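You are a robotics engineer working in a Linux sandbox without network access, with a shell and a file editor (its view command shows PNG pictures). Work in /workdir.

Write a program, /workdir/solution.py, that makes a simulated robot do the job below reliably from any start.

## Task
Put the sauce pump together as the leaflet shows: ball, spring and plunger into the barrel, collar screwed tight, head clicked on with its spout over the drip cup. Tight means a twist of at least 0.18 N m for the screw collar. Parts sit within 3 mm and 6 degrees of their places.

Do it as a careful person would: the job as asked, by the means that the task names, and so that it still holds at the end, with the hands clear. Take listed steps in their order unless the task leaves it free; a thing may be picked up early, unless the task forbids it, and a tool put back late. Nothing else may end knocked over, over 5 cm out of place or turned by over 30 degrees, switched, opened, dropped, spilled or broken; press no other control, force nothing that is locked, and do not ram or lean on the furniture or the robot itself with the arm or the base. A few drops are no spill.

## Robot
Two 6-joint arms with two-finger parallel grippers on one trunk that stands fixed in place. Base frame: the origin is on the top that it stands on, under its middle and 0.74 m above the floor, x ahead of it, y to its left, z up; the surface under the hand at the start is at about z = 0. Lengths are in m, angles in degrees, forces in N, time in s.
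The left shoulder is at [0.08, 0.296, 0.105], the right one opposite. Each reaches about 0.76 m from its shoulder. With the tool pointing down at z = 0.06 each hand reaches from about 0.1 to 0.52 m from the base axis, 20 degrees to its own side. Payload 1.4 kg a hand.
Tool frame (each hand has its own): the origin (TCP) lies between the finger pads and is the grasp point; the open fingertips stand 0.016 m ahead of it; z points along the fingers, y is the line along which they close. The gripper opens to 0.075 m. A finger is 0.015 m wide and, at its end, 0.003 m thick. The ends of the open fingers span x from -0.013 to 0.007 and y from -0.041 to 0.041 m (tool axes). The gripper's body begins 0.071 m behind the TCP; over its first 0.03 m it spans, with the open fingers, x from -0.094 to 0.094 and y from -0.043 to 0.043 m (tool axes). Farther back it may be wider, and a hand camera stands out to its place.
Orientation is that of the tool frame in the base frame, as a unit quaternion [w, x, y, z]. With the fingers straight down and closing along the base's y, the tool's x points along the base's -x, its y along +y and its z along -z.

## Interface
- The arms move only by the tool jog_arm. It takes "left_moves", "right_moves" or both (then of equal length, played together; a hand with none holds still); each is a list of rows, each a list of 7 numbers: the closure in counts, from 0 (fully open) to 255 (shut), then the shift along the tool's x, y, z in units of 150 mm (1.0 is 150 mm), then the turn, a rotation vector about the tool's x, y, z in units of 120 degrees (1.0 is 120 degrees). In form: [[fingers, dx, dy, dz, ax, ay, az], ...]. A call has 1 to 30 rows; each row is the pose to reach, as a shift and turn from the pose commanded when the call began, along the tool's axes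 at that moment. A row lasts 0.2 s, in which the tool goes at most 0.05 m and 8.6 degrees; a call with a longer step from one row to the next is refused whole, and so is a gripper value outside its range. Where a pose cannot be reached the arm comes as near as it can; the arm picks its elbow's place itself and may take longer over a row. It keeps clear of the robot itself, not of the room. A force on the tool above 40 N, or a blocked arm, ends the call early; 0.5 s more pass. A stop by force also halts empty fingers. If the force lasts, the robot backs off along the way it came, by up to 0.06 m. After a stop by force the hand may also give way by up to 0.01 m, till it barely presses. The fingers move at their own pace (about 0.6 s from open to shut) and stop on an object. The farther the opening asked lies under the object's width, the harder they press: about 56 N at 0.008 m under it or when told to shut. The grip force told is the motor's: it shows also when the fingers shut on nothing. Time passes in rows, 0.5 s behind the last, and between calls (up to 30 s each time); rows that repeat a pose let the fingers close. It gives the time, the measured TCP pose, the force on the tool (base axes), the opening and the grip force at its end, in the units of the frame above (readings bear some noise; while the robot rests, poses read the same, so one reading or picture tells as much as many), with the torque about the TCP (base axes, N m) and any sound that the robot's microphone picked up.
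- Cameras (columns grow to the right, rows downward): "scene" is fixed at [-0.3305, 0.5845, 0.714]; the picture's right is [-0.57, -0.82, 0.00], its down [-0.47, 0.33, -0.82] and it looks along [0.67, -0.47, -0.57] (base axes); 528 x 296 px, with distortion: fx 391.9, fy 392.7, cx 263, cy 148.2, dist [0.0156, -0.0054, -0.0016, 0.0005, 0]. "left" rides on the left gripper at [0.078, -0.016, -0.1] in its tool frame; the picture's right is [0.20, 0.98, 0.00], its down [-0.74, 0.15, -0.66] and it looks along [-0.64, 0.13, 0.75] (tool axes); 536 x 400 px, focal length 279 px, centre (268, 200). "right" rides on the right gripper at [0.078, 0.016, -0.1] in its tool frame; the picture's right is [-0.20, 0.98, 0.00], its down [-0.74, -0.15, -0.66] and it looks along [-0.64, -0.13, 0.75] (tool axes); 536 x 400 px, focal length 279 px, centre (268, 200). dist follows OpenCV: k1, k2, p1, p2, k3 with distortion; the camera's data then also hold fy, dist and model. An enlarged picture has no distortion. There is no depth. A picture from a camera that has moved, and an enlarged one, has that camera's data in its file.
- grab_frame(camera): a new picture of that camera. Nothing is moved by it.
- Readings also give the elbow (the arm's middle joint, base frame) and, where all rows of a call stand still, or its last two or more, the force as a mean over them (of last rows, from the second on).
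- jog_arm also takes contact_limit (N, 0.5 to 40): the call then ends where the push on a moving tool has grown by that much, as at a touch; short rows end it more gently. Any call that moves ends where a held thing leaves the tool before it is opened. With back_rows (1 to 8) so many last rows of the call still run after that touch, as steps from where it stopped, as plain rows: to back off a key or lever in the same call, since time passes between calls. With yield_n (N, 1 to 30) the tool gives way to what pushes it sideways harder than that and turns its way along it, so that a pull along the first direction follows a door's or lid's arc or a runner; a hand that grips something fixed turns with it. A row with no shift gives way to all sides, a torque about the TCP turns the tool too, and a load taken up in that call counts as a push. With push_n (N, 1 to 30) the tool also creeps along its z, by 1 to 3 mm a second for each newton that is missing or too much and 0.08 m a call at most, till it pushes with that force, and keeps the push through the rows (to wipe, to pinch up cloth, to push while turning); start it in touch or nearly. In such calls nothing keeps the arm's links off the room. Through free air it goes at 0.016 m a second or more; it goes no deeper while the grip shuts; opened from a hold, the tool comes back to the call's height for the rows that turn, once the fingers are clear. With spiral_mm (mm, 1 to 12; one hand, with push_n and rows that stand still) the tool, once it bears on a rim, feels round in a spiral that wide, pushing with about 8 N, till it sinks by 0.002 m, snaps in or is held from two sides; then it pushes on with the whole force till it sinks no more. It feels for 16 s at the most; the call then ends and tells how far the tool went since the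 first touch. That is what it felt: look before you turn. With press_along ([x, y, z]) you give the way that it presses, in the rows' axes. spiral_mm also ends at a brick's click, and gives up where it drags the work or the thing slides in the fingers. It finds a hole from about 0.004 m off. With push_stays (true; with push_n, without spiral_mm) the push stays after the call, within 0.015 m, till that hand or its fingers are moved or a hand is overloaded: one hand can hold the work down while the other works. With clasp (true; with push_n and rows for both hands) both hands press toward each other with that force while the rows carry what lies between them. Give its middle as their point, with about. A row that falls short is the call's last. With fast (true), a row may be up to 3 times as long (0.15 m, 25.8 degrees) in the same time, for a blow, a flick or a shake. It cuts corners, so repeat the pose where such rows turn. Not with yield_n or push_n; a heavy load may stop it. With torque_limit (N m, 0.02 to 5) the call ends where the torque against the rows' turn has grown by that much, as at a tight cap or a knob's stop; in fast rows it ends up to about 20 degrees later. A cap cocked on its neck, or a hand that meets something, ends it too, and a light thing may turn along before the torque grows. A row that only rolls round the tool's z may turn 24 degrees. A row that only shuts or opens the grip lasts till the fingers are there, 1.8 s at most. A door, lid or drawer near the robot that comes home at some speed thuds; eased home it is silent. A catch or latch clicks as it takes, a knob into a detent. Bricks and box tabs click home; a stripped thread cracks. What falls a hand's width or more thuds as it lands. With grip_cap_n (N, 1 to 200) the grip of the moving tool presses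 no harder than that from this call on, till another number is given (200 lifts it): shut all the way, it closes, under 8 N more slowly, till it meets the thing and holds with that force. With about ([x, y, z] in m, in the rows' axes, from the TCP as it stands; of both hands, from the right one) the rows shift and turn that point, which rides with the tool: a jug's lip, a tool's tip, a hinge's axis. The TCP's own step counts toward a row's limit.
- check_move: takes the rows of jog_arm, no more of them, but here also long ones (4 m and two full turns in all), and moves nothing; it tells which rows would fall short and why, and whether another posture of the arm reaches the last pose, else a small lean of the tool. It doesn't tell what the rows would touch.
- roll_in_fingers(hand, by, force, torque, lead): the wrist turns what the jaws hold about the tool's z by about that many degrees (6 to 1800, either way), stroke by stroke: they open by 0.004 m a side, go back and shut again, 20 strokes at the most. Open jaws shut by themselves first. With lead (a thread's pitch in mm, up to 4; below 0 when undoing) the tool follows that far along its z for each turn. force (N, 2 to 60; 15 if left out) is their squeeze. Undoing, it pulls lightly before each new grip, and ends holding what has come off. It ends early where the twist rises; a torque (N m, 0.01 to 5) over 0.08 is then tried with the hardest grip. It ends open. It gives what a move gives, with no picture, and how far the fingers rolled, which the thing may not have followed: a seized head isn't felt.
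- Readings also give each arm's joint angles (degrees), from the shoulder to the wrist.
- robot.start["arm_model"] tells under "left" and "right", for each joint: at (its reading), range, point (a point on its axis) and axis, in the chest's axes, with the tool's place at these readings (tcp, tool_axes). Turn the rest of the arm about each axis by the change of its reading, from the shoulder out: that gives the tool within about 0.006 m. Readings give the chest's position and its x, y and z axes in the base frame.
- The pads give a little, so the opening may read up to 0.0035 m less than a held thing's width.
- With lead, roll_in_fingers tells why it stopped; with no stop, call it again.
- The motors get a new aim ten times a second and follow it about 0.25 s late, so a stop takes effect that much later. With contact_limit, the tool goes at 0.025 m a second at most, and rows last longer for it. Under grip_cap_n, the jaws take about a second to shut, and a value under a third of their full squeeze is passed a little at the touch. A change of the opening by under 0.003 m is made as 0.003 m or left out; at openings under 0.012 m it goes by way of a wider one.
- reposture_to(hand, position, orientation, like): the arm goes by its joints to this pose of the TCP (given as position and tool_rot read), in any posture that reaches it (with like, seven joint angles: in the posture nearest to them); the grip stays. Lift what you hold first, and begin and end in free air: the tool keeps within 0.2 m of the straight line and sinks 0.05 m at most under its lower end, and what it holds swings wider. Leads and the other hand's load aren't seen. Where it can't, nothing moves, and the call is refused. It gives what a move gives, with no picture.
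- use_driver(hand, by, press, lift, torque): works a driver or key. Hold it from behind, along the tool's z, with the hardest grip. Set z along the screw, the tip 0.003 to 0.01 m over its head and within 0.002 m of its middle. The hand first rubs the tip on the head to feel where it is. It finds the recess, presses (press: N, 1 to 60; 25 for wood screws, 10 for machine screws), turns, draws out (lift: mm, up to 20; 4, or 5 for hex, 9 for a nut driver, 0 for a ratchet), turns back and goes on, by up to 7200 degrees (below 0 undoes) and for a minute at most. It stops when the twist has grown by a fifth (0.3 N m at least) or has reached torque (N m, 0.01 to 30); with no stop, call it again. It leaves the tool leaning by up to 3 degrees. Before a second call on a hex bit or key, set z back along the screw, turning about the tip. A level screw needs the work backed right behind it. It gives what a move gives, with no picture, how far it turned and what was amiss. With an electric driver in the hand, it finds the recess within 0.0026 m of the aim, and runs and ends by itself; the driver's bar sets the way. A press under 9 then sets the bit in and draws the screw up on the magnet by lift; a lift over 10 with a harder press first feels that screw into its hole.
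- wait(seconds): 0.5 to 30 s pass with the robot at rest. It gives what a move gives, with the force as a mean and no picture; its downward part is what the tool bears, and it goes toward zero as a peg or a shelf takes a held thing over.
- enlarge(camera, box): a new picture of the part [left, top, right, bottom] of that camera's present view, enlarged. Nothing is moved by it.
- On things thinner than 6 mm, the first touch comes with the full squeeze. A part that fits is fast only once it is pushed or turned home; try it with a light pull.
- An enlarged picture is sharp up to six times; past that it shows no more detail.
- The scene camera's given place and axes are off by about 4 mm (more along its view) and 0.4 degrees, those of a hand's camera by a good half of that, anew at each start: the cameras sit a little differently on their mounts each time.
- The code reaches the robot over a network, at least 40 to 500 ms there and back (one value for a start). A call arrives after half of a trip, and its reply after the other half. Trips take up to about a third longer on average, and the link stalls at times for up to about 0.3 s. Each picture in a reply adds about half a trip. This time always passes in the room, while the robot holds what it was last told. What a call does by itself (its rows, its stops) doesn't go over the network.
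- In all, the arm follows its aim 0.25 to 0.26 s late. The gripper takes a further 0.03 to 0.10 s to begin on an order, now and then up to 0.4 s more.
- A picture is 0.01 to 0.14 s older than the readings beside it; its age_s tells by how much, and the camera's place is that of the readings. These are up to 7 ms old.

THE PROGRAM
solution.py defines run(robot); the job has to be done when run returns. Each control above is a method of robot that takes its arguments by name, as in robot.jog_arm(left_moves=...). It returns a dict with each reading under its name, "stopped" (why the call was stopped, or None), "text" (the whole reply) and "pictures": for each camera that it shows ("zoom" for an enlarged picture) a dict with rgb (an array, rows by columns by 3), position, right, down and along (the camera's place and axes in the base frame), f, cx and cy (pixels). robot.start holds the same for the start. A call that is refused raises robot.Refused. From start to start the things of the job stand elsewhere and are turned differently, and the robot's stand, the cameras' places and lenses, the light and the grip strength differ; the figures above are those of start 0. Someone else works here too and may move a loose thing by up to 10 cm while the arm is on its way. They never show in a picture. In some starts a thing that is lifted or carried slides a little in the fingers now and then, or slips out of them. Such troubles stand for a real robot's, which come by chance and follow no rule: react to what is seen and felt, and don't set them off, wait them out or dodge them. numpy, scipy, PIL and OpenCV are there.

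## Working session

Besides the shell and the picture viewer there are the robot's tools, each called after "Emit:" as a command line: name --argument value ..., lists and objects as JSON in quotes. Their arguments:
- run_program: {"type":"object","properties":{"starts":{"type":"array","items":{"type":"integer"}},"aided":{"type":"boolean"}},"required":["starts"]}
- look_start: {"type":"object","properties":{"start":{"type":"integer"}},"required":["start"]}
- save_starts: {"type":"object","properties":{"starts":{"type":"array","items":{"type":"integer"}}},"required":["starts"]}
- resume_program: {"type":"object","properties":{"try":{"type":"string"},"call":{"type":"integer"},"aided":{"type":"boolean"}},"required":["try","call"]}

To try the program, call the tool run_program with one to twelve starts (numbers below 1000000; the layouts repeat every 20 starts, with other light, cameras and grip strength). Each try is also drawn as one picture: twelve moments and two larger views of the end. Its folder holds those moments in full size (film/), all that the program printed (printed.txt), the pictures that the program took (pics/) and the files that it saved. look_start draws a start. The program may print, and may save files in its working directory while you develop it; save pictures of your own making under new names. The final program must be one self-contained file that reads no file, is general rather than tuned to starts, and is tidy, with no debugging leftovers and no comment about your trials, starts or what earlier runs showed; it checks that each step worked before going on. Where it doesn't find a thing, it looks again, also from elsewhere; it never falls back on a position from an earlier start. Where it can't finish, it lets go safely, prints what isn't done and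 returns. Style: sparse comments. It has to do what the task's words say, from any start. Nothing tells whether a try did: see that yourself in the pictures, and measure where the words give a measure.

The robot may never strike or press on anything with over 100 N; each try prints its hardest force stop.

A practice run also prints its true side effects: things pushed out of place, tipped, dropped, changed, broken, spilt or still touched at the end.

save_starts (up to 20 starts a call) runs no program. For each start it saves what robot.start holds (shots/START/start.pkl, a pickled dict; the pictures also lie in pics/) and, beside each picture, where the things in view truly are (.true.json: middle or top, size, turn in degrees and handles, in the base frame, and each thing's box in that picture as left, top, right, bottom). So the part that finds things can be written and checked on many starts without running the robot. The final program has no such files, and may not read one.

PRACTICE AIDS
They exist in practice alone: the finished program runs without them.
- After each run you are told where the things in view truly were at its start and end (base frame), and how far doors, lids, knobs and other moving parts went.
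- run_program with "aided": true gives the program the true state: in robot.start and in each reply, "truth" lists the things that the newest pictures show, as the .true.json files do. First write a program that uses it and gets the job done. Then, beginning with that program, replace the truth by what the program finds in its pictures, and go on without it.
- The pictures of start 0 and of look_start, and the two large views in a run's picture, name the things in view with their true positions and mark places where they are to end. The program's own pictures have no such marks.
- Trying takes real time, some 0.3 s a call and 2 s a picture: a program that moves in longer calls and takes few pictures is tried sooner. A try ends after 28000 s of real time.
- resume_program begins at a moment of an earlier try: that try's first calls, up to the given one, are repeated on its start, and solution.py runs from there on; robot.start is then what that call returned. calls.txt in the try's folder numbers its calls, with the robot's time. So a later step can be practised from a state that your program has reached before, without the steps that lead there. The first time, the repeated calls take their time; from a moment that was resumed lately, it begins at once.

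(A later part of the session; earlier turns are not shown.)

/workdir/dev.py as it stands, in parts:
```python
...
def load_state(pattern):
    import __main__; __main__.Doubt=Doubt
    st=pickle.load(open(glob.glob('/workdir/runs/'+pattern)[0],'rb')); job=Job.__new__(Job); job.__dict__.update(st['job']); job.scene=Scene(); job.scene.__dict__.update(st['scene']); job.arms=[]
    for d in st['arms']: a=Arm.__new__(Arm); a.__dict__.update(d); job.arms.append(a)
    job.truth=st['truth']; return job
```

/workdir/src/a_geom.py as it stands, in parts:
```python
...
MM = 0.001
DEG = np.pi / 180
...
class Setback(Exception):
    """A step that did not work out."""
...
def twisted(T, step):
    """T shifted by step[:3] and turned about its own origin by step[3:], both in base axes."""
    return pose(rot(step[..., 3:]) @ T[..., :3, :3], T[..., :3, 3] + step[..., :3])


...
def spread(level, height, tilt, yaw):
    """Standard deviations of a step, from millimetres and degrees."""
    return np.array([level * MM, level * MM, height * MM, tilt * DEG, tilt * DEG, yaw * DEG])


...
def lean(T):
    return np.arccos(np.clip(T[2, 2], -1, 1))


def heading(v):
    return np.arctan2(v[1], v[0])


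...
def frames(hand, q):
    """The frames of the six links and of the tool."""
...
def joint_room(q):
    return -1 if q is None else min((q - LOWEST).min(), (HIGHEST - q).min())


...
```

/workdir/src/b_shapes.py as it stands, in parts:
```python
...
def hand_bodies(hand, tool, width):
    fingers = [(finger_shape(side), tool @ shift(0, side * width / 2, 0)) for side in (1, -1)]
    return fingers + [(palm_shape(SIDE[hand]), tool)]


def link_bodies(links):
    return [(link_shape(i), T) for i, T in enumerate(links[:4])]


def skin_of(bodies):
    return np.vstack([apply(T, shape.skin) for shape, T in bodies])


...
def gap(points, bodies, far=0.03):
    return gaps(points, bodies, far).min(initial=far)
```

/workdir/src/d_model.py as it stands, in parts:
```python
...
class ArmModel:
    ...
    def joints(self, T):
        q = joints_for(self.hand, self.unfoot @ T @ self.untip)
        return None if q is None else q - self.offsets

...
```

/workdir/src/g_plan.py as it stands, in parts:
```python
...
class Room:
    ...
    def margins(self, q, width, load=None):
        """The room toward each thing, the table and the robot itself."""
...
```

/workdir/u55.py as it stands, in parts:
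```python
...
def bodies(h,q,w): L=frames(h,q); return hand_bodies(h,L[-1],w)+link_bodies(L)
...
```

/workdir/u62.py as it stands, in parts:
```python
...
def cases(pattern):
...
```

```bash
cd /workdir && ls runs/*/state*_head.pkl | tr '\n' ' '; echo; cat src/d_model.py | sed -n 1,108p
```

```text
runs/018_start9/state_0566_head.pkl runs/019_start9/state_0572_head.pkl runs/020_start12/state_0646_head.pkl runs/020_start13/state_0763_head.pkl runs/020_start9/state_0552_head.pkl runs/021_start1/state_0591_head.pkl runs/021_start10/state_0567_head.pkl runs/021_start11/state_0598_head.pkl runs/021_start4/state_0586_head.pkl runs/021_start5/state_0669_head.pkl runs/021_start6/state_0538_head.pkl runs/021_start7/state_0562_head.pkl runs/021_start8/state_0716_head.pkl runs/023_start14/state_0598_head.pkl runs/023_start14/state_0731_head.pkl runs/023_start15/state_0628_head.pkl runs/023_start15/state_0680_head.pkl runs/023_start16/state_0578_head.pkl runs/023_start16/state_0645_head.pkl runs/023_start17/state_0574_head.pkl runs/023_start17/state_0642_head.pkl runs/023_start18/state_0676_head.pkl runs/023_start19/state_0584_head.pkl runs/023_start19/state_0805_head.pkl runs/023_start25/state_0602_head.pkl runs/023_start25/state_0661_head.pkl runs/024_start18/state_0545_head.pkl runs/024_start18/state_0597_head.pkl runs/024_start22/state_0548_head.pkl runs/024_start22/state_0639_head.pkl runs/024_start25/state_0597_head.pkl runs/024_start25/state_0652_head.pkl runs/024_start29/state_0591_head.pkl runs/024_start29/state_0645_head.pkl runs/024_start34/state_0591_head.pkl runs/024_start34/state_0723_head.pkl runs/024_start39/state_0563_head.pkl runs/024_start39/state_0617_head.pkl runs/026_start51/state_0790_head.pkl runs/026_start51/state_0844_head.pkl runs/027_start20/state_0556_head.pkl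 runs/027_start20/state_0613_head.pkl runs/027_start23/state_0583_head.pkl runs/027_start23/state_0635_head.pkl runs/027_start24/state_0567_head.pkl runs/027_start24/state_0620_head.pkl runs/027_start28/state_0616_head.pkl runs/027_start28/state_0669_head.pkl runs/027_start32/state_0557_head.pkl runs/027_start32/state_0610_head.pkl runs/027_start33/state_0568_head.pkl runs/027_start33/state_0627_head.pkl runs/027_start35/state_0593_head.pkl runs/027_start35/state_0662_head.pkl runs/028_start26/state_0640_head.pkl runs/028_start26/state_0692_head.pkl runs/028_start36/state_0621_head.pkl runs/028_start36/state_0701_head.pkl runs/028_start41/state_0644_head.pkl runs/028_start41/state_0699_head.pkl runs/028_start47/state_0715_head.pkl runs/028_start47/state_0769_head.pkl runs/028_start49/state_0726_head.pkl runs/028_start49/state_0779_head.pkl runs/028_start50/state_0643_head.pkl runs/031_start21/state_0616_head.pkl runs/031_start21/state_0669_head.pkl runs/031_start37/state_0625_head.pkl runs/031_start37/state_0681_head.pkl runs/031_start38/state_0611_head.pkl runs/031_start38/state_0663_head.pkl runs/031_start42/state_0634_head.pkl runs/031_start42/state_0688_head.pkl runs/031_start45/state_0645_head.pkl runs/031_start45/state_0739_head.pkl runs/031_start50/state_0612_head.pkl runs/031_start50/state_0677_head.pkl runs/031_start54/state_0650_head.pkl runs/031_start54/state_0704_head.pkl runs/031_start59/state_0668_head.pkl runs/031_start59/state_0721_head.pkl 
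# ---------------------------------------------------------------- where the arms truly are

class ArmModel:
    """Turns an arm's readings into true poses.

    The errors are a step of the camera, offsets and sag of the joints, and a step of the whole arm
    about the place where the tool starts.
    """
    DOUBT = np.r_[spread(1.2, 1.2, 0.3, 0.3), np.array([0.6, 0.8, 0.8, 3, 2.5, 2.5]) * DEG,
                  0.001, 0.002, 0.007, 0.012, spread(3, 3, 0.6, 0.3)]

    def __init__(self, hand, start):
        self.hand = hand
        self.errors, self.knowledge = np.zeros(len(self.DOUBT)), np.diag(self.DOUBT ** -2)
        self.expected = self.errors.copy()
        self.grey = np.full(3, np.log(180), np.float32)
        self.read(start)
        self.first_q, self.first_place = self.q, forward(hand, self.q)[:3, 3]
        picture = start["pictures"][hand]
        axes = Rotation.from_matrix(np.c_[picture["right"], picture["down"], picture["along"]])
        self.stated_mount = inv(self.reading) @ pose(axes.as_matrix(), picture["position"])
        self.mount = self.stated_mount.copy()
        self.refresh()

    def read(self, reply):
        w, x, y, z = reply[self.hand + "_tool_rot"]
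        self.reading = pose(Rotation.from_quat([x, y, z, w]).as_matrix(), reply[self.hand + "_position"])
        self.q = joints_for(self.hand, self.reading)
        self.width = reply[self.hand + "_gripper_width"]
        self.force = np.array(reply[self.hand + "_wrist_force"])
        self.torque = np.array(reply[self.hand + "_torque"])

    def footing(self, errors):
        first = forward(self.hand, self.first_q + errors[6:12])[:3, 3]
        return twisted(pose(p=self.first_place), errors[16:]) @ pose(p=-first)

    def true_camera(self, reading, q, errors=None):
        errors = self.errors if errors is None else errors
        links = frames(self.hand, q)
        bent = q + errors[6:12] - np.r_[0, errors[12:16], 0] * gravity_torques(links)
        tool = self.footing(errors) @ forward(self.hand, bent) @ inv(links[-1]) @ reading @ inv(self.stated_mount)
        return tool @ self.mount @ twisted(np.eye(4), errors[:6])

    def sensitivity(self, reading, q):
        base = self.true_camera(reading, q)
        nudges = self.errors + 1e-5 * np.eye(len(self.errors))
        return np.array([between(base, self.true_camera(reading, q, errors)) for errors in nudges]).T / 1e-5

    def tool(self):
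        return self.true_camera(self.reading @ self.stated_mount, self.q) @ inv(self.mount)

    def bodies(self, q=None):
        """The hand and the links, as they stand or at other joint angles."""
        links = self.frames(self.q if q is None else q)
        return hand_bodies(self.hand, self.tool() if q is None else links[-1], self.width) + link_bodies(links)

    def refresh(self):
        """Updates the quick model that planning uses."""
        sag = np.r_[0, self.errors[12:16], 0] * gravity_torques(frames(self.hand, self.q))
        self.offsets, self.foot = self.errors[6:12] - sag, self.footing(self.errors)
        self.unfoot = inv(self.foot)
        self.tip = inv(self.foot @ forward(self.hand, self.q + self.offsets)) @ self.tool()
        self.untip = inv(self.tip)

    def frames(self, q):
        links = self.foot @ np.array(frames(self.hand, q + self.offsets))
        links[-1] = links[-1] @ self.tip
        return links

    def joints(self, T):
        q = joints_for(self.hand, self.unfoot @ T @ self.untip)
        return None if q is None else q - self.offsets

    def fit_mount(self, shots):
        """Finds the camera's place on the hand from the outlines of the fingers."""
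        for reach in np.array([4, 4, 3, 2, 1.5, 1, 0.7, 0.5]) * MM:
            rows = []
            for shot in shots:
                tool = shot.tool()
                for finger, T in hand_bodies(self.hand, tool, shot.width)[:2]:
                    edges = finger.edges[:70]
                    edges = edges[shot.images[0].contains(apply(T, edges[:, :3]))]
                    _, normal, way, clarity, _ = shot.images[0].find_edges(edges, T, reach)
                    rows.append(np.c_[-normal @ tool[:3, :3], way, clarity])
            rows = np.vstack(rows)
            J, way, step = rows[:, :3], rows[:, 3], np.zeros(3)
            for _ in range(5):
                weight = rows[:, 4] / (1 + ((way - J @ step) / (reach / 3)) ** 2)
                step = np.linalg.solve((J.T * weight) @ J + np.eye(3), (J.T * weight) @ way)
            self.mount[:3, 3] += step

    def fit_grey(self, shots):
        """Takes the commonest colour on the bench as the table's grey."""
        colours = []
        for shot in shots:
            image, eye = shot.images[0], shot.camera[:3, 3]
            rays = image.rays(4)
            hits = eye - rays * eye[2] / np.minimum(rays[..., 2:], -1e-3)
            on_bench = (abs(hits[..., 0] - 0.3) < 0.25) & (abs(hits[..., 1]) < 0.55)
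            colours.append(image.log[2::4, 2::4][on_bench & (image.open_view()[2::4, 2::4] > 0)])
        colours = np.vstack(colours)
        grey = np.median(colours[colours[:, 0] - colours[:, 2] < np.median(colours[:, 0] - colours[:, 2])], 0)
        for _ in range(6):
            off = colours - grey
            grey = np.median(colours[(abs(off[:, 0] - off[:, 2]) < 0.07) & (abs(off[:, 1]) < 0.35)], 0)
        self.grey = grey.astype(np.float32)
```

```bash
cd /workdir && cat src/a_geom.py | sed -n 1,187p
```

```text
"""Puts the sauce pump together, guided by the two hand cameras.

Edge models of the parts are fitted to the pictures; the same fit calibrates the arms.
Lengths are in metres and angles in radians, except that shapes are drawn up in millimetres.
"""
import copy
import gc
import itertools
from collections import Counter, defaultdict
from functools import lru_cache, partial

import cv2
import numpy as np
from numpy.linalg import inv, norm
from scipy.spatial import ConvexHull
from scipy.spatial.transform import Rotation

MM = 0.001
DEG = np.pi / 180
UP = np.array([0.0, 0.0, 1.0])


class Setback(Exception):
    """A step that did not work out."""


# ---------------------------------------------------------------- geometry

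def unit(v):
    return v / (norm(v, axis=-1, keepdims=True) + 1e-12)


def rot(vector):
    return Rotation.from_rotvec(np.array(vector, float)).as_matrix()


def rx(a):
    c, s = np.cos(a), np.sin(a)
    return np.array([[1, 0, 0], [0, c, -s], [0, s, c]])


def ry(a):
    c, s = np.cos(a), np.sin(a)
    return np.array([[c, 0, s], [0, 1, 0], [-s, 0, c]])


def rz(a):
    c, s = np.cos(a), np.sin(a)
    return np.array([[c, -s, 0], [s, c, 0], [0, 0, 1]])


def pose(R=np.eye(3), p=(0, 0, 0)):
    T = np.zeros(np.shape(R)[:-2] + (4, 4))
    T[..., :3, :3], T[..., :3, 3], T[..., 3, 3] = R, p, 1
    return T


def shift(*p):
    return pose(p=p)


def apply(T, points):
    return np.asarray(points) @ T[:3, :3].T + T[:3, 3]


def twisted(T, step):
    """T shifted by step[:3] and turned about its own origin by step[3:], both in base axes."""
    return pose(rot(step[..., 3:]) @ T[..., :3, :3], T[..., :3, 3] + step[..., :3])


def between(A, B):
    """The step for which twisted(A, step) is B."""
    return np.r_[B[:3, 3] - A[:3, 3], Rotation.from_matrix(B[:3, :3] @ A[:3, :3].T).as_rotvec()]


def about(point, R):
    return pose(R, point - R @ point)


def spread(level, height, tilt, yaw):
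    """Standard deviations of a step, from millimetres and degrees."""
    return np.array([level * MM, level * MM, height * MM, tilt * DEG, tilt * DEG, yaw * DEG])


def swing(a, b):
    """The smallest rotation that takes direction a to direction b."""
    axis = np.cross(a, b)
    return rot(unit(axis) * np.arctan2(norm(axis), np.dot(a, b)))


def lean(T):
    return np.arccos(np.clip(T[2, 2], -1, 1))


def heading(v):
    return np.arctan2(v[1], v[0])


def wrap(angle, period=2 * np.pi):
    return (angle + period / 2) % period - period / 2


def raised(T, height):
    return shift(0, 0, height) @ T


def drawn(tool, distance):
    """The tool moved upward in the plane of its fingers."""
    return shift(*distance * unit(UP - tool[2, 1] * tool[:3, 1])) @ tool


def turned_like(T, other, period=0):
    """T turned about its own axis, by whole periods if any, so as to be most like the other pose."""
    M = T[:3, :3].T @ other[:3, :3]
    angle = np.arctan2(M[1, 0] - M[0, 1], M[0, 0] + M[1, 1])
    return T @ pose(rz(angle - wrap(angle, period) if period else angle))


def line(A, B, length=0.02, angle=6 * DEG):
    step = between(A, B)
    n = int(max(1, np.ceil(norm(step[:3]) / length), np.ceil(norm(step[3:]) / angle)))
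    return [twisted(A, step * i / n) for i in range(1, n + 1)]


# ---------------------------------------------------------------- kinematics

SIDE = {"left": 1, "right": -1}
SHOULDER = {hand: np.array([0.06, 0.3 * side, 0.105]) for hand, side in SIDE.items()}
LOWEST = np.array([-148, -88, -55, -88, -88, -118]) * DEG
HIGHEST = np.array([173, 118, 85, 88, 88, 118]) * DEG
LINKS = [(rz, 2, (0, 0, 0)), (ry, 1, (0.02, 0, 0)), (ry, 1, (0, 0, 0.264)),
         (ry, 1, (0.245, 0, 0.06)), (rz, 2, (0.074, 0, 0)), (rx, 0, (0, 0, 0))]
MASSES = [(0, (0, 0, 0)), (1.4, (0, 0, 0.13)), (1.0, (0.12, 0, 0.05)),
          (0.45, (0.06, 0, 0)), (0.4, (0.03, 0, 0)), (0.7, (0.08, 0, 0))]
TOOL = pose(ry(90 * DEG), (0.1663, 0, -0.044))


def frames(hand, q):
    """The frames of the six links and of the tool."""
    T, found = pose(p=SHOULDER[hand]), []
    for (turn, _, offset), angle in zip(LINKS, q):
        T = T @ pose(turn(angle), offset)
        found.append(T)
    return found + [T @ TOOL]


def forward(hand, q):
    return frames(hand, q)[-1]


def joints_for(hand, T):
    """The joint angles that reach the tool pose T, or None."""
    R = T[:3, :3] @ TOOL[:3, :3].T
    wrist = T[:3, 3] - R @ TOOL[:3, 3] - SHOULDER[hand]
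    M = rz(-heading(wrist)) @ R
    pitch = np.arctan2(-M[2, 0], M[0, 0])
    out = np.hypot(*wrist[:2]) - 0.02 - 0.074 * np.cos(pitch)
    up = wrist[2] + 0.074 * np.sin(pitch)
    a, b, d = 0.264, np.hypot(0.245, 0.06), np.hypot(out, up)
    if not a - b < d < a + b:
        return None
    shoulder = np.arctan2(out, up) - np.arccos((a * a + d * d - b * b) / (2 * a * d))
    elbow = np.pi - np.arccos((a * a + b * b - d * d) / (2 * a * b)) - np.arctan2(0.245, 0.06)
    return np.array([heading(wrist), shoulder, elbow, pitch - shoulder - elbow,
                     np.arcsin(np.clip(M[1, 0], -1, 1)), np.arctan2(-M[1, 2], M[1, 1])])


def joint_room(q):
    return -1 if q is None else min((q - LOWEST).min(), (HIGHEST - q).min())


def jacobian(links, point):
    """The step of a point on the hand for a turn of each joint."""
    axes = np.array([T[:3, axis] for T, (_, axis, _) in zip(links, LINKS)])
    return np.r_[np.cross(axes, point - np.array(links)[:6, :3, 3]).T, axes.T]


def gravity_torques(links):
    return sum(9.81 * mass * jacobian(links, apply(links[i], centre))[2] * (np.arange(6) <= i)
               for i, (mass, centre) in enumerate(MASSES))


def pointing(azimuth, tilt):
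    """Fingers down, then swung by tilt toward the azimuth; they close level."""
    return rz(azimuth) @ ry(np.pi - tilt)
```

```bash
cd /workdir && cat > u63.py <<'E'
from u62 import *
import u62
f=sorted(glob.glob('runs/031_start45/state*_head.pkl'))[0]
for tag,room,a,b,w,load in cases(f[5:]):
    if not tag.startswith('right'): continue
    q=b if load else a
    m=room.margins(q,w,load); nc,nl=len(room.close),len(room.loose)
    names=['nearclose%d'%i for i in range(nc)]+['nearfloor','other','leeway']+['fl%d'%i for i in range(nl)]+['bl%d'%i for i in range(nl)]+['bc%d'%i for i in range(nc)]+['bfloor']
    print(tag,np.degrees(q).round(),room.arm.frames(q)[-1][:3,3]*1000,{n:round(x*1000,1) for n,x in zip(names,m) if x<.018}, 'nl',nl,'nc',nc)
    t=time.process_time()
    for _ in range(100): room.margins(q,w,load)
    print('ms',(time.process_time()-t)*10)
    links=frames('right',q); bodies=link_bodies(links); hand=skin_of(hand_bodies('right',links[-1],w)+bodies[3:])
    print(gap(hand,room.trunk,.039),gap(hand,bodies[1:2],.039),(links[4][:3,3]-links[0][:3,3])@links[0][:3,0])
j=load_state(f[5:]); print({k:(v[:3,3]*1000).round() for k,v in j.scene.poses.items()}, np.degrees(heading(j.scene.poses['jar'][:3,0])))
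E
python3 u63.py; grep -n "def gaps" -A22 src/b_shapes.py; grep -n "def trunk_shape" -A14 src/b_shapes.py; grep -n "berth" -B1 -A3 src/b_shapes.py | head -40
```

```text
right in [ 91.  25.   4.  66. -48.  97.] [138.44  56.81  50.71] {'leeway': np.float64(11.1), 'bl2': np.float64(8.4), 'bc6': np.float64(15.4)} nl 4 nc 11
ms 2.8978658499999943
0.020111283113292494 0.039 0.36887523276636336
right out3 [ 94.  27.   3.  68. -47. 101.] [120.83  58.34  43.89] {'leeway': np.float64(5.7), 'fl2': np.float64(15.3), 'fl9': np.float64(8.2), 'bl14': np.float64(15.2), 'bl15': np.float64(12.3)} nl 16 nc 0
ms 2.2856767399999978
0.014714646242283164 0.039 0.3711147757294497
{'left board': array([317., 240.,  -0.]), 'right board': array([ 315., -139.,   -0.]), 'jar': array([246.,  47.,   1.]), 'leaflet': array([497., 300.,   0.]), 'lid': array([245.,  48., 100.]), 'plunger': array([245.,  48., 101.]), 'collar': array([245.,  48., 120.]), 'head': array([244.,  47., 200.]), 'ring': array([244.,  48., 156.]), 'cup': array([198., -84.,   7.]), 'barrel': array([245.,  47.,  30.]), 'spring': array([243.,  47.,  42.]), 'ball': array([245.,  48.,  36.])} -94.95513252588994
272:def gaps(points, bodies, far=0.03):
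273-    """The least distance from the points to each of the bodies, up to far."""
274-    least = np.full(len(bodies), far)
275-    low, high = points.min(0), points.max(0)
276-    for i, (shape, T) in enumerate(bodies):
277-        middle = apply(T, shape.middle)
278-        if norm(np.maximum(0, np.maximum(low - middle, middle - high))) < shape.radius + far:
279-            local = (points - T[:3, 3]) @ T[:3, :3]
280-            squares = (local * local).sum(1)
281-            for solid in shape.solids:
282-                near = squares - 2 * local @ solid.middle < (solid.radius + far) ** 2 - solid.middle @ solid.middle
283-                if near.any():
284-                    least[i] = min(least[i], solid.distance(local[near]).min())
285-    return least
286-
287-
288-def gap(points, bodies, far=0.03):
289-    return gaps(points, bodies, far).min(initial=far)
290-
291-
234:def trunk_shape():
235-    trunk = Shape().bar((-10, 0, 0), (-10, 0, 60), 50, sides=10).bar((-10, 0, 60), (-60, 0, 600), 27, sides=10)
236-    for y in (300, -300):
237-        trunk.bar((60, y, 0), (60, y, 140), 56, sides=10).block((21, 99), (y - 103, y + 103), (0, 53))
238-    return trunk.finish(50)
239-
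240-
241-def hand_bodies(hand, tool, width):
242-    fingers = [(finger_shape(side), tool @ shift(0, side * width / 2, 0)) for side in (1, -1)]
243-    return fingers + [(palm_shape(SIDE[hand]), tool)]
244-
245-
246-def link_bodies(links):
247-    return [(link_shape(i), T) for i, T in enumerate(links[:4])]
248-
187-        "cup": cup_shape,
188:        "berth of the spout": lambda: Shape().block((-12, 12), (-114, -19), (7, 31)).block((-12, 12), (-114, -90), (-4, 7)),
189-        "far bench": lambda: Shape().block((280, 600), (-130, 300), (0, 75)),
190-    }[name]().finish(10 if name in ("left board", "right board", "leaflet", "jar", "far bench") else 4)
191-
```

```bash
cd /workdir && cat > u64.py <<'E'
from u62 import *
def route2(room, start, goal, width, load, rng, mode):
    arm = room.arm
    ends = [(arm.frames(q)[-1][:3, 3], room.margins(q, width, load)) for q in (start, goal)]
    ends = [(end, np.minimum(margins, max(margins.min(), 4 * MM)) - 1 * MM) for end, margins in ends]
    weights = np.array([0.4, 0.4, 0.35, 0.25, 0.2, 0.12])
    cap=np.full(len(ends[0][1]),.016)
    if 'L' in mode: cap[len(room.close)+2]=.004
    def spare(q):
        place = arm.frames(q)[-1][:3, 3]
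        need = np.min([least + widening * norm(place - end) for end, least in ends], 0)
        return (room.margins(q, width, load) - np.minimum(need, cap)).min()
    def clear(a, b):
        length, gone = abs(b - a) @ weights + 1e-9, 0
        while gone < length:
            left = spare(b + (a - b) * gone / length)
            if left < 0:
                return False
            gone += left + 0.008
        return True
    def eased(q):
        for _ in range(3):
            left = spare(q)
            if not -0.02 < left < 1*MM: break
            slope = np.array([spare(q + step) - left for step in np.diag(MM/weights)])/MM
            q = q + (3*MM-left)*slope/weights/(slope@slope+.1)
        return q
    def toward_anywhere(tree):
        q = start + (goal - start) * rng.uniform(-0.1, 1.1) + rng.normal(size=6) * np.array([15, 20, 20, 25, 12, 20]) * DEG
        branch = min(tree, key=lambda b: abs(b[-1] - q) @ weights)
        return branch, branch[-1] + (q - branch[-1]) * min(1, (0.12 if 'S' not in mode else rng.uniform(.04,.14)) / (abs(q - branch[-1]) @ weights))
    def nudge(tree):
        branch = tree[int(len(tree) * rng.uniform() ** 0.5)]
        return branch, arm.joints(twisted(arm.frames(branch[-1])[-1], rng.normal(size=6) * spread(25, 12, 5, 12)))
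    trees = [[[start]], [[goal]]]
    for attempt in range(2000 if 'E' not in mode else 1000):
        widening = 0.15 if attempt < (400 if 'E' not in mode else 200) else 0.05
        smaller = attempt % 2 if attempt % 6 < 2 else int(len(trees[1]) < len(trees[0]))
        own, other = trees[smaller], trees[1 - smaller]
        branch, target = (nudge if rng.uniform() < 0.5 else toward_anywhere)(own) if attempt else (own[0], start)
        if attempt and target is not None and 'E' in mode: target=eased(target)
        if attempt and joint_room(target) < 2 * DEG or not clear(branch[-1], target):
            continue
        own.append(branch + [target])
        meeting = min(other, key=lambda b: abs(b[-1] - target) @ weights)
        if clear(target, meeting[-1]):
            return attempt
    raise Setback()
if __name__=='__main__':
  for p in sys.argv[3:]:
    f=sorted(glob.glob(f'runs/{p}/state*_head.pkl'))[0]
    for tag,room,a,b,w,load in cases(f[5:]):
        out=[]
        for mode in sys.argv[2].split(','):
          out.append(' |'+mode)
          for s in range(int(sys.argv[1])):
            t=time.process_time()
            try: r=route2(room,a,b,w,load,np.random.default_rng(s),mode)
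            except Setback: r='FAIL'
            out.append('%s/%.0fs'%(r,time.process_time()-t))
        print(p,tag,*out,flush=True)
E
(python3 u64.py 3 L,LE,LES 031_start45 027_start20 > v/r1.txt 2>&1 &) ; python3 u64.py 3 L,LE,LES 031_start37 027_start24 027_start32 > v/r2.txt 2>&1; sleep 30; cat v/r1.txt v/r2.txt
```

```text
Still running in the background as job /tmp/bash_jobs.1000/43e57022deaf (pid 24721).
```

```bash
cd /workdir && cat v/r1.txt v/r2.txt; ls runs/032_start101 ; sed -n 640,662p runs/032_start101/calls.txt | cut -c1-170; ls runs/032_start101/pics | sed -n 1,8p; cat runs/032_start101/printed.txt; cat runs/032_start101/pics/647*.json
```

```text
031_start45 right in  |L FAIL/17s FAIL/19s 1500/14s  |LE FAIL/46s FAIL/48s FAIL/46s  |LES FAIL/54s FAIL/46s FAIL/51s
031_start37 left in  |L 1054/16s 1208/20s 186/4s  |LE 781/37s 629/29s 883/40s  |LES 424/22s 255/14s 800/43s
031_start37 left out3  |L 416/3s 585/7s 304/4s  |LE 255/12s 304/14s 50/3s  |LES 130/6s 206/11s 205/11s
calls.txt
film
film.png
pics
printed.txt
solution.py
640 1243.7 s jog_arm
641 1244.1 s grab_frame
642 1250.2 s jog_arm
643 1250.5 s grab_frame
644 1251.0 s enlarge
645 1257.5 s jog_arm
646 1257.9 s grab_frame
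647 1263.8 s jog_arm
648 1264.1 s grab_frame
649 1268.6 s jog_arm
650 1273.0 s jog_arm
651 1273.4 s grab_frame
652 1275.2 s grab_frame
653 1279.7 s jog_arm
654 1280.1 s grab_frame
655 1285.1 s jog_arm
656 1285.4 s grab_frame
657 1313.2 s jog_arm
658 1316.7 s jog_arm
659 1317.0 s grab_frame
660 1317.6 s enlarge
661 1323.4 s jog_arm
662 1323.8 s grab_frame
000_left.json
000_left.png
000_right.json
000_right.png
000_scene.json
000_scene.png
005_left.json
005_left.png
Setback: the right arm fell short: stopped in row 7 (right hand): the held thing left the tool; the commanded pose is now the measured one
Setback: the head is nowhere to be seen
Setback: no grasp serves for the head
Setback: the head is nowhere to be seen
Setback: the head is nowhere to be seen
Setback: the head is not where it was
Setback: no grasp serves for the head
Giving up: the head could not be put in its place
Not done: head, cup
{"position": [0.2412, -0.2509, 0.1767], "right": [-0.1874, 0.9822, -0.0065], "down": [0.7497, 0.1473, 0.6451], "along": [0.6347, 0.1161, -0.764], "f": 279.4, "cx": 268.0, "cy": 200.0, "age_s": 0.036}
```

```bash
cd /workdir && cat src/c_vision.py
```

```text
# ---------------------------------------------------------------- pictures

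def ramp(x, low, high):
    return np.clip((x - low) / (high - low), 0, 1)


class Image:
    """One picture of a shot, as log brightness relative to the table's grey."""
    DIRECTIONS = 8

    def __init__(self, shot, picture):
        self.shot, self.f = shot, float(picture["f"])
        self.centre = np.array([picture["cx"], picture["cy"]]) - 0.5
        self.log = cv2.GaussianBlur(np.log(np.asarray(picture["rgb"], np.float32) + 25), (0, 0), 0.7)
        self.size = np.array(self.log.shape[1::-1])
        self.cache, self.open, self.unexplained = {}, None, 1

    def project(self, points):
        local = (points - self.shot.camera[:3, 3]) @ self.shot.camera[:3, :3]
        return self.centre + self.f * local[..., :2] / np.maximum(local[..., 2:], 1e-3)

    def contains(self, points, border=4):
        pixels = self.project(points)
        return ((pixels > border) & (pixels < self.size - 1 - border)).all(-1)

    def rays(self, cell):
        u, v = np.meshgrid(*(np.arange(cell / 2, n, cell) - c for n, c in zip(self.size, self.centre + 0.5)))
        return np.dstack([u / self.f, v / self.f, np.ones_like(u)]) @ self.shot.camera[:3, :3].T

    def open_view(self):
        """1 where the robot does not block the view."""
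        if self.open is None:
            rays, eye = self.rays(4), self.shot.camera[:3, 3]
            blocked = hidden(eye, eye + 0.6 * rays.reshape(-1, 3), self.shot.robot_bodies(), 2 * MM)
            blocked = cv2.dilate(blocked.reshape(rays.shape[:2]).astype(np.uint8), np.ones((2, 2)))
            self.open = 1 - cv2.resize(blocked, tuple(self.size), interpolation=cv2.INTER_NEAREST)
        return self.open

    def ignore(self, bodies):
        """Leaves what these bodies explain out of the evidence. Of flat solids that is only the rim."""
        self.cache, self.unexplained = {}, np.ones(self.size[::-1], np.uint8)
        for shape, T in bodies:
            for solid in shape.solids:
                points = apply(T, solid.corners)
                if apply(inv(self.shot.camera), points)[:, 2].min() > 0.01:
                    hull = cv2.convexHull(self.project(points).astype(np.int32))
                    cv2.polylines(self.unexplained, [hull], True, 0, 4)
                    if points[:, 2].max() > 13 * MM:
                        cv2.fillConvexPoly(self.unexplained, hull, 0)
                    else:
                        top = points[points[:, 2] > points[:, 2].mean()]
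                        cv2.polylines(self.unexplained, [cv2.convexHull(self.project(top).astype(np.int32))], True, 0, 4)

    def edge_strength(self):
        gx, gy = (cv2.Sobel(self.log, cv2.CV_32F, *order, scale=0.25) for order in ((1, 0), (0, 1)))
        gx, gy = (np.dstack([g.mean(2), 2 * (g - g.mean(2, keepdims=True))]) for g in (gx, gy))
        xx, yy, xy = (gx * gx).sum(2), (gy * gy).sum(2), (gx * gy).sum(2)
        power = np.hypot(xx - yy, 2 * xy)
        return power / (power + 0.07 ** 2), np.arctan2(2 * xy, xx - yy) / 2 + np.pi / 2

    def colour_share(self, colour):
        r, g, b = (self.log - self.shot.arm.grey).transpose(2, 0, 1)
        if colour == "busy":
            return ramp(cv2.GaussianBlur(self.edge_strength()[0], (0, 0), 2.5), 0.25, 0.7) * ramp(abs(r - g), 0.4, 0.25)
        return {"wood": ramp(r - b, 0.15, 0.35) * ramp(r - g, 0.5, 0.35),
                "paper": ramp(r - b, 0.03, 0.12) * ramp(g, -0.3, -0.1),
                "dark": ramp(g, -0.15, -0.55) * ramp(abs(r - g), 0.35, 0.2) * ramp(r - b, 0.4, 0.2),
                "clear": ramp(b - r, 0.04, 0.14) * ramp(g, -0.4, -0.2),
                "blue": ramp(b - r, 0.35, 0.7) * ramp(b - g, 0.1, 0.3),
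                "teal": ramp(g - r, 0.15, 0.4) * ramp(b - g, 0.35, 0.2),
                "red": ramp(r - g, 0.45, 0.75) * ramp(g - b, 0.35, 0.2),
                "orange": ramp(r - g, 0.25, 0.45) * ramp(g - b, 0.15, 0.35)}[colour]

    def layer(self, kind, level):
        """Evidence for edges by direction, or for a colour, in cells of 2**level pixels."""
        if (kind, level) not in self.cache:
            cell, free = 2 ** level, self.open_view() * self.unexplained

            def shrink(a, pool):
                a = cv2.dilate(a, np.ones((cell, cell)), anchor=(0, 0)) if pool else cv2.blur(a, (cell, cell), anchor=(0, 0))
                return a[::cell, ::cell]

            seen = shrink(free.astype(np.float32), False)
            if kind == "seen":
                layers = [seen]
            elif kind == "edges":
                strength, angle = self.edge_strength()
                layers = []
                for k in range(self.DIRECTIONS):
                    off = abs(wrap(angle - k * np.pi / self.DIRECTIONS, np.pi))
                    pooled = shrink((strength * free * ramp(off, 26 * DEG, 12 * DEG)).astype(np.float32), True)
                    pooled = cv2.GaussianBlur(pooled, (0, 0), 0.7) - 0.7 * cv2.GaussianBlur(pooled, (0, 0), 4)
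                    layers.append(pooled * seen)
            else:
                layers = [shrink((self.colour_share(kind) * free).astype(np.float32), False) - 0.6 * seen]
            self.cache[kind, level] = np.pad(np.array(layers, np.float16), ((0, 0), (1, 1), (1, 1)))
        return self.cache[kind, level]

    def sample(self, kind, level, local, channel=0):
        layer, cell = self.layer(kind, level), 2 ** level
        scale = np.float32(self.f / cell) / np.maximum(local[:, 2], 0.01)
        u, v = (np.clip(local[:, i] * scale + np.float32((self.centre[i] + 0.5) / cell + 1), 0, layer.shape[2 - i] - 1)
                for i in (0, 1))
        return layer[channel, v.astype(np.int32), u.astype(np.int32)].sum(1, dtype=np.float32)

    def evidence(self, shape, poses, blur, edges):
        """For each pose: the sums of edge and of colour evidence, and of how much of each is in view."""
        T = (inv(self.shot.camera) @ poses).astype(np.float32)
        middle = T[:, :3, :3] @ shape.middle + T[:, :3, 3]
        slack = shape.radius + middle[:, 2:] * self.size / 2 / self.f
        off = middle[:, :2] - middle[:, 2:] * (self.size / 2 - self.centre) / self.f
        near = (abs(off) < slack).all(1) & (middle[:, 2] > 0.03) & (norm(middle, axis=1) < 0.48)
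        sums = np.zeros((4, len(poses)), np.float32)
        if near.any() and len(edges):
            R, origin = T[near, :3, :3], T[near, :3, 3:]
            level = int(np.clip(np.log2(blur * self.f / np.median(middle[near, 2])).round(), 0, 5))
            P, D = R @ edges[:, :3].T + origin, R @ edges[:, 3:6].T
            side = np.cross(D, P, axis=1)
            P += side * (edges[:, 6] / (norm(side, axis=1, keepdims=True) + np.float32(1e-9)))
            direction = np.rint(np.arctan2(side[:, 0], -side[:, 1]) * np.float32(self.DIRECTIONS / np.pi))
            sums[0, near] = self.sample("edges", level, P, direction.astype(np.int32) % self.DIRECTIONS) / len(edges)
            sums[1, near] = self.sample("seen", level, P) / len(edges)
            if len(shape.spots):
                P = R @ shape.spots.T.astype(np.float32) + origin
                sums[2, near] = self.sample(shape.colour, level, P) / len(shape.spots)
                sums[3, near] = self.sample("seen", level, P) / len(shape.spots)
        return sums

    def visible_edges(self, shape, T, bodies):
        """The edge samples of a shape that this picture should show."""
        eye = self.shot.camera[:3, 3]
        spacing = max(5 * norm(apply(T, shape.middle) - eye) / self.f, 1.2 * MM)
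        edges = shape.edges[:max(40, int(len(shape.edges) * Shape.SPACING * MM / spacing))]
        edges = edges[self.contains(outline(edges, T, eye)[0])]
        points = outline(edges, T, eye)[0]
        keep = ~hidden(eye, points, self.shot.robot_bodies(), 1.5 * MM)
        keep[keep] = ~hidden(eye, points[keep], bodies, -0.35 * MM)
        return edges[keep]

    def find_edges(self, edges, T, reach):
        """For each sample: its point, its normal, the way to the best edge nearby, its clarity, the pixel size."""
        points, along, normal = outline(edges, T, self.shot.camera[:3, 3])
        pixel = 1e-4 / norm(self.project(points + 1e-4 * normal) - self.project(points), axis=1)
        pixel = np.maximum(pixel, 0.1 * MM)
        width = np.maximum(reach / pixel, 1.2)
        half = int(min(2.2 * width.max(), 60)) + 2
        steps = np.arange(-half - 2, half + 3)
        profile = 0
        for side in (-1.2, 0, 1.2):
            offsets = steps[:, None] * normal[:, None] + side * along[:, None]
            at = self.project(points[:, None] + offsets * pixel[:, None, None]).astype(np.float32)
            profile = profile + cv2.remap(self.log, at, None, cv2.INTER_LINEAR, borderMode=cv2.BORDER_REPLICATE) / 3
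        slope = profile[:, 2:] - profile[:, :-2]
        grey = slope.mean(2, keepdims=True)
        strength = np.sqrt(grey[..., 0] ** 2 + 4 * ((slope - grey) ** 2).sum(2))
        inner, steps = strength[:, 1:-1], steps[2:-2]
        merit = ((inner >= strength[:, :-2]) & (inner >= strength[:, 2:])) * inner / (inner + 0.1)
        best = (merit * np.exp(-0.5 * (steps / width[:, None]) ** 2)).argmax(1)
        a, b, c = (strength[np.arange(len(best)), best + i] for i in range(3))
        way = steps[best] + np.clip(0.5 * (a - c) / np.minimum(a - 2 * b + c, -1e-6), -0.5, 0.5)
        return points, normal, way * pixel, b * b / (b * b + 0.05 ** 2), pixel


class Match:
    """A thing's edge samples against one picture."""

    def __init__(self, image, edges, T, reach):
        self.points, self.normal, self.way, clarity, pixel = image.find_edges(edges, T, reach)
        noise = np.hypot(0.7 * pixel, 0.3 * MM)
        self.weight, self.scale = clarity / (1.5 * noise) ** 2, np.maximum(reach / 2.5, noise)
        self.tally = np.array([(clarity * (abs(self.way) < 1.3 * noise)) @ edges[:, 7], edges[:, 7].sum()])

    def slopes(self, pivot):
        return np.c_[self.normal, np.cross(self.points - pivot, self.normal)]


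def robust_step(prior, moved, terms):
    """The step that best meets the terms (unknowns, slopes, match), and what is then known of it."""
    step = np.zeros(len(moved))
    for _ in range(4):
        H, g = prior.copy(), -prior @ moved
        for at, J, match in terms:
            weighted = J.T * (match.weight / (1 + ((match.way - J @ step[at]) / match.scale) ** 2) ** 2)
            H[np.ix_(at, at)] += weighted @ J
            g[at] += weighted @ match.way
        step = np.linalg.solve(H, g)
    return step, H


class Doubt:
    """How far a thing's pose may be off: a step along given axes about a point of it, and a spin."""

    def __init__(self, step, spin=0.01, axes=np.eye(3), pivot=None):
        self.deviation, self.axes, self.pivot = np.r_[step, spin * DEG], axes, pivot

    def frame(self, shape, T):
        return pose(self.axes, apply(T, shape.middle if self.pivot is None else self.pivot))

    def moved(self, shape, T, steps):
        frame = self.frame(shape, T)
        return frame @ twisted(np.eye(4), steps[..., :6]) @ inv(frame) @ T @ pose(rot(steps[..., 6:] * UP))

    def knowledge(self, shape, T):
        lever = np.cross(self.axes.T, T[:3, 3] - self.frame(shape, T)[:3, 3]).T
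        root = np.block([[self.axes, lever, np.zeros((3, 1))], [np.zeros((3, 3)), self.axes, T[:3, 2:3]]]) * self.deviation
        return inv(root @ root.T)


def outline(edges, T, eye):
    """Points, directions and normals of edge samples as seen from the eye."""
    points, along = apply(T, edges[:, :3]), edges[:, 3:6] @ T[:3, :3].T
    normal = np.cross(along, points - eye)
    distance = norm(normal, axis=1, keepdims=True) + 1e-9
    normal, radius = normal / distance, edges[:, 6:7]
    return points + normal * radius / np.sqrt(np.maximum(1 - (radius / distance) ** 2, 0.5)), along, normal


class Shot:
    """What one hand's camera saw from one place."""
    knowledge = np.diag(spread(0.4, 0.4, 0.12, 0.12) ** -2)

    def __init__(self, arm, other, picture):
        self.arm, self.q, self.width = arm, arm.q, arm.width
        self.other_bodies = other.bodies() + link_bodies(arm.frames(arm.q))[:2]
        axes = Rotation.from_matrix(np.c_[picture["right"], picture["down"], picture["along"]])
        self.reading = pose(axes.as_matrix(), picture["position"])
        self.residue = np.zeros(6)
        self.images = [Image(self, picture)]
        self.place()

    def place(self):
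        self.camera = twisted(self.arm.true_camera(self.reading, self.q), self.residue)

    def tool(self):
        return self.camera @ inv(self.arm.mount)

    def robot_bodies(self):
        return hand_bodies(self.arm.hand, self.tool(), self.width) + self.other_bodies


def likeness(images, shape, poses, blur, count=60):
    """How well each of the poses explains the images; poses may be a function of the image."""
    edges, edges_seen, colour, colour_seen = sum(
        image.evidence(shape, poses(image) if callable(poses) else poses, blur, shape.plain[:count]) for image in images)
    slack = 0.25 * min(len(images), 4)
    return edges / (edges_seen + slack) + 0.4 * colour / (colour_seen + slack)


def climb(merit, deviation, blurs, rng, count=300):
    """Cross-entropy search for the step with the greatest merit(steps, blur)."""
    mean, covariance = np.zeros(len(deviation)), np.diag(deviation ** 2)
    for blur in blurs:
        steps = rng.multivariate_normal(mean, covariance, count)
        steps[0] = mean
        merits = merit(steps, blur) - 0.002 * ((steps / deviation) ** 2).sum(1)
        elite = steps[np.argsort(-merits)[:count // 12]]
        mean, covariance = elite.mean(0), np.cov(elite.T) * 1.2 + 0.1 * covariance
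    return mean
```

```bash
cd /workdir && kill -- -$(cat /tmp/bash_jobs.1000/43e57022deaf/pid); pkill -f u64.py; cat v/r1.txt v/r2.txt; cat > u64.py <<'E'
from u62 import *
def route2(room, start, goal, width, load, rng, mode):
    arm = room.arm
    ends = [(arm.frames(q)[-1][:3, 3], room.margins(q, width, load)) for q in (start, goal)]
    ends = [(end, np.minimum(margins, max(margins.min(), 4 * MM)) - 1 * MM) for end, margins in ends]
    weights = np.array([0.4, 0.4, 0.35, 0.25, 0.2, 0.12])
    cap=np.full(len(ends[0][1]),.016)
    if 'L' in mode: cap[len(room.close)+2]=.004
    def spare(q):
        place = arm.frames(q)[-1][:3, 3]
        need = np.min([least + widening * norm(place - end) for end, least in ends], 0)
        return (room.margins(q, width, load) - np.minimum(need, cap)).min()
    def clear(a, b):
        length, gone = abs(b - a) @ weights + 1e-9, 0
        while gone < length:
            left = spare(b + (a - b) * gone / length)
            if left < 0:
                return False
            gone += left + 0.008
        return True
    def toward_anywhere(tree):
        q = start + (goal - start) * rng.uniform(-0.1, 1.1) + rng.normal(size=6) * np.array([15, 20, 20, 25, 12, 20]) * DEG
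        branch = min(tree, key=lambda b: abs(b[-1] - q) @ weights)
        return branch, [branch[-1] + (q - branch[-1]) * min(1, 0.12 / (abs(q - branch[-1]) @ weights))]
    def nudge(tree):
        branch = tree[int(len(tree) * rng.uniform() ** 0.5)]
        if 'F' in mode:
            q = start + (goal - start) * rng.uniform(-0.1, 1.1) + rng.normal(size=6) * np.array([15, 20, 20, 25, 12, 20]) * DEG
            branch = min([tree[i] for i in rng.integers(len(tree),size=8)], key=lambda b: abs(b[-1] - q) @ weights)
        step = rng.normal(size=6) * spread(20, 12, 5, 10) * (rng.uniform(size=6) < (0.4 if 'S' in mode else 1))
        return branch, (arm.joints(twisted(arm.frames(branch[-1])[-1], n*step)) for n in range(1,6 if 'G' in mode else 2) if step.any())
    trees = [[[start]], [[goal]]]
    for attempt in range(1500):
        widening = 0.15 if attempt < 400 else 0.05
        if 'W' in mode: widening = 0.15 * 0.5**(attempt//200)
        smaller = attempt % 2 if attempt % 6 < 2 else int(len(trees[1]) < len(trees[0]))
        own, other = trees[smaller], trees[1 - smaller]
        branch, targets = (nudge if rng.uniform() < 0.5 else toward_anywhere)(own) if attempt else (own[0], [start])
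        n=len(branch)
        for target in targets:
            if attempt and joint_room(target) < 2 * DEG or not clear(branch[-1], target): break
            branch=branch+[target]
        if len(branch)==n: continue
        own.append(branch); target=branch[-1]
        meeting = min(other, key=lambda b: abs(b[-1] - target) @ weights)
        if clear(target, meeting[-1]):
            return attempt
    raise Setback()
if __name__=='__main__':
  for p in sys.argv[3:]:
    f=sorted(glob.glob(f'runs/{p}/state*_head.pkl'))[0]
    for tag,room,a,b,w,load in cases(f[5:]):
        if p=='031_start45' and 'left' in tag: continue
        out=[]
        for mode in sys.argv[2].split(','):
          out.append(' |'+mode)
          for s in range(int(sys.argv[1])):
            t=time.process_time()
            try: r=route2(room,a,b,w,load,np.random.default_rng(s),mode)
            except Setback: r='FAIL'
            out.append('%s/%.0fs'%(r,time.process_time()-t))
        print(p,tag,*out,flush=True)
E
(timeout 500 python3 u64.py 3 LSG,LSGF,LSGFW 031_start45 027_start20 > v/r1.txt 2>&1 &) ; timeout 500 python3 u64.py 3 LSG,LSGF,LSGFW 031_start37 > v/r2.txt 2>&1; cat v/r1.txt v/r2.txt
```

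```text
031_start45 right in  |L FAIL/17s FAIL/19s 1500/14s  |LE FAIL/46s FAIL/48s FAIL/46s  |LES FAIL/54s FAIL/46s FAIL/51s
031_start45 right out3  |L FAIL/19s 1237/9s 919/8s  |LE FAIL/40s FAIL/43s FAIL/41s  |LES 766/36s 427/20s FAIL/50s
031_start37 left in  |L 1054/16s 1208/20s 186/4s  |LE 781/37s 629/29s 883/40s  |LES 424/22s 255/14s 800/43s
031_start37 left out3  |L 416/3s 585/7s 304/4s  |LE 255/12s 304/14s 50/3s  |LES 130/6s 206/11s 205/11s
031_start45 right in  |LSG FAIL/25s FAIL/25s FAIL/24s  |LSGF FAIL/20s FAIL/23s FAIL/21s  |LSGFW FAIL/19s FAIL/23s 1445/25s
031_start45 right out3  |LSG 1452/17s 1129/18s 937/11s  |LSGF 959/11s FAIL/17s FAIL/21s  |LSGFW FAIL/20s 1477/19s FAIL/20s
031_start37 left in  |LSG 796/18s 451/9s 449/7s  |LSGF 1260/24s 501/9s 1352/24s  |LSGFW 665/13s 494/10s 1295/27s
031_start37 left out3  |LSG 397/8s 355/6s 96/2s  |LSGF 425/7s 439/6s 490/8s  |LSGFW 314/6s 439/6s 589/10s
031_start37 right in  |LSG FAIL/28s 485/9s 1051/21s  |LSGF 672/10s 1186/20s FAIL/33s  |LSGFW 902/20s 1110/21s FAIL/33s
```

```bash
cd /workdir && pkill -f u64.py; cat > u63.py <<'E'
from u62 import *
f=sorted(glob.glob('runs/031_start45/state*_head.pkl'))[0]
for tag,room,a,b,w,load in cases(f[5:]):
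    if not tag.startswith('right'): continue
    nc,nl=len(room.close),len(room.loose)
    names=['nearclose%d'%i for i in range(nc)]+['nearfloor','other','leeway']+['fl%d'%i for i in range(nl)]+['bl%d'%i for i in range(nl)]+['bc%d'%i for i in range(nc)]+['bfloor']
    def pr(q):
        m=room.margins(q,w,load); T=room.arm.frames(q)[-1]
        print(np.degrees(q).round(),(T[:3,3]*1000).round(),'az %.0f tilt %.0f'%(np.degrees(heading(T[:3,2])),180-np.degrees(lean(T))),{n:round(float(x*1000),1) for n,x in zip(names,m) if x<.016})
    print(tag); pr(a); pr(b)
    q=b if load else a; T=room.arm.frames(q)[-1]
    for nm,st in dict(x=(5,0,0,0,0,0),y=(0,-15,0,0,0,0),z=(0,0,10,0,0,0),yaw=(0,0,0,0,0,10),yawm=(0,0,0,0,0,-10)).items():
        for k in (1,3,5):
            q2=room.arm.joints(twisted(T,k*np.array(st)*np.repeat([MM,DEG],3)))
            print(nm,k,end=' '); pr(q2) if q2 is not None else print()
E
python3 u63.py
```

```text
right in
[ 50. -29.  52.  38.  25. -75.] [191. -91.  77.] az 95 tilt 39 {}
[ 91.  25.   4.  66. -48.  97.] [138.  57.  51.] az -5 tilt 45 {'leeway': 11.1, 'bl2': 8.4, 'bc6': 15.4}
x 1 [ 91.  25.   4.  66. -48.  96.] [143.  57.  51.] az -5 tilt 45 {'leeway': 11.7, 'bl2': 8.4, 'bc6': 15.4}
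x 3 [ 89.  25.   5.  64. -48.  94.] [153.  57.  51.] az -5 tilt 45 {'nearclose2': 11.3, 'leeway': 11.8, 'bl2': 8.2, 'bc6': 15.3}
x 5 [ 88.  24.   5.  62. -48.  91.] [163.  57.  51.] az -5 tilt 45 {'nearclose2': 1.3, 'leeway': 14.3, 'bl2': 3.5, 'bc6': 11.1}
y 1 [ 92.  22.   8.  65. -48.  97.] [138.  42.  51.] az -5 tilt 45 {'leeway': -3.3, 'bl2': 8.5, 'bl3': 4.1, 'bc6': 15.5}
y 3 [ 92.  16.  17.  63. -48.  97.] [138.  12.  51.] az -5 tilt 45 {'leeway': -19.3, 'bl2': 8.5, 'bl3': -11.8, 'bc6': 15.5}
y 5 [ 92.  10.  25.  61. -48.  97.] [138. -18.  51.] az -5 tilt 45 {'leeway': -28.6, 'bl3': -24.4}
z 1 [ 91.  25.   2.  68. -48.  97.] [138.  57.  61.] az -5 tilt 45 {'leeway': 11.0, 'bl2': -1.5, 'bc6': 5.6}
z 3 [ 91.  24.  -1.  73. -48.  97.] [138.  57.  81.] az -5 tilt 45 {'leeway': 11.1, 'bl2': -6.0, 'bc6': -1.9}
z 5 [ 91.  23.  -5.  77. -48.  97.] [138.  57. 101.] az -5 tilt 45 {'bl2': -8.6, 'bc6': -1.0}
yaw 1 [ 92.  19.  12.  54. -48.  83.] [138.  57.  51.] az 5 tilt 45 {'leeway': -13.9, 'bl2': 8.4, 'bl3': -6.0, 'bc6': 15.4}
yaw 3 [ 90.   9.  27.  31. -43.  55.] [138.  57.  51.] az 25 tilt 45 {'leeway': -22.1, 'bl2': 8.5, 'bl3': -18.4, 'bc6': 15.5}
yaw 5 [ 87.   2.  37.  14. -31.  31.] [138.  57.  51.] az 45 tilt 45 {'leeway': -19.4, 'bl2': 8.5, 'bl3': -11.4, 'bc6': 15.6}
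yawm 1 [ 91.  31.  -5.  78. -46. 110.] [138.  57.  51.] az -15 tilt 45 {'bl2': 8.4, 'bc6': 15.4}
yawm 3 [ 89.  42. -21.  98. -39. 132.] [138.  57.  51.] az -35 tilt 45 {'leeway': 14.6, 'bl2': 8.4, 'bc6': 15.4}
yawm 5 [ 86.  52. -36. 112. -30. 148.] [138.  57.  51.] az -55 tilt 45 {'leeway': -9.5, 'bl2': 8.3, 'bl3': -2.8, 'bc6': 15.4}
right out3
[ 94.  27.   3.  68. -47. 101.] [121.  58.  44.] az -5 tilt 45 {'leeway': 5.7, 'fl2': 15.3, 'fl9': 8.2, 'bl14': 15.2, 'bl15': 12.3}
[ -8. -23.  15.  78.   0.  -0.] [ 247. -323.  202.] az -0 tilt 21 {}
x 1 [ 93.  27.   3.  67. -48. 100.] [126.  58.  44.] az -5 tilt 45 {'leeway': 8.7, 'fl2': 15.3, 'fl9': 6.7, 'bl14': 15.2, 'bl15': 15.3}
x 3 [ 92.  26.   4.  66. -48.  97.] [136.  58.  44.] az -5 tilt 45 {'leeway': 12.6, 'fl2': 15.3, 'fl9': 5.2, 'bl14': 15.1}
x 5 [ 90.  26.   5.  64. -48.  95.] [146.  58.  44.] az -5 tilt 45 {'leeway': 13.3, 'fl2': 15.3, 'fl9': 4.3, 'bl14': 15.2}
y 1 [ 94.  24.   8.  67. -47. 101.] [121.  43.  44.] az -5 tilt 45 {'leeway': -5.4, 'fl2': 15.3, 'fl9': -4.2, 'bl14': 15.4, 'bl15': 3.1}
y 3 [ 95.  18.  16.  65. -47. 101.] [121.  13.  44.] az -5 tilt 45 {'leeway': -25.9, 'fl2': 15.3, 'fl9': -7.9, 'bl14': 15.5, 'bl15': -18.6}
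y 5 [ 95.  12.  24.  63. -47. 102.] [121. -17.  44.] az -5 tilt 45 {'leeway': -33.0, 'fl2': 15.3, 'fl9': 8.4, 'bl15': -21.6}
z 1 [ 94.  26.   2.  70. -47. 101.] [121.  58.  54.] az -5 tilt 45 {'leeway': 6.3, 'fl9': 8.9, 'bl14': 9.7, 'bl15': 12.9}
z 3 [ 94.  25.  -2.  74. -47. 100.] [121.  58.  74.] az -5 tilt 45 {'leeway': 7.4, 'bl7': 10.5, 'bl14': 3.0, 'bl15': 14.0}
z 5 [ 94.  25.  -5.  79. -47. 100.] [121.  58.  94.] az -5 tilt 45 {'leeway': 8.5, 'bl7': -1.5, 'bl14': -5.2, 'bl15': 15.1}
yaw 1 [ 94.  21.  11.  56. -48.  87.] [121.  58.  44.] az 5 tilt 45 {'leeway': -11.9, 'fl2': 15.3, 'fl9': 4.1, 'bl14': 15.4, 'bl15': -3.8}
yaw 3 [ 93.  11.  26.  32. -44.  59.] [121.  58.  44.] az 25 tilt 45 {'leeway': -28.7, 'fl2': 15.3, 'fl9': -3.3, 'bl14': 15.5, 'bl15': -24.4}
yaw 5 [ 90.   3.  38.  14. -33.  34.] [121.  58.  44.] az 45 tilt 45 {'leeway': -27.2, 'fl2': 15.3, 'fl9': -8.4, 'bl14': 15.5, 'bl15': -18.6}
yawm 1 [ 94.  33.  -5.  79. -45. 113.] [121.  58.  44.] az -15 tilt 45 {'fl2': 15.3, 'fl9': 4.1, 'bl14': 15.2}
yawm 3 [ 92.  43. -21.  98. -38. 134.] [121.  58.  44.] az -35 tilt 45 {'leeway': 12.9, 'fl2': 15.3, 'fl9': -3.3, 'bl14': 15.2}
yawm 5 [ 89.  52. -36. 112. -28. 150.] [121.  58.  44.] az -55 tilt 45 {'leeway': -16.0, 'fl2': 15.3, 'fl9': -8.4, 'bl14': 15.2, 'bl15': -6.8}
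```

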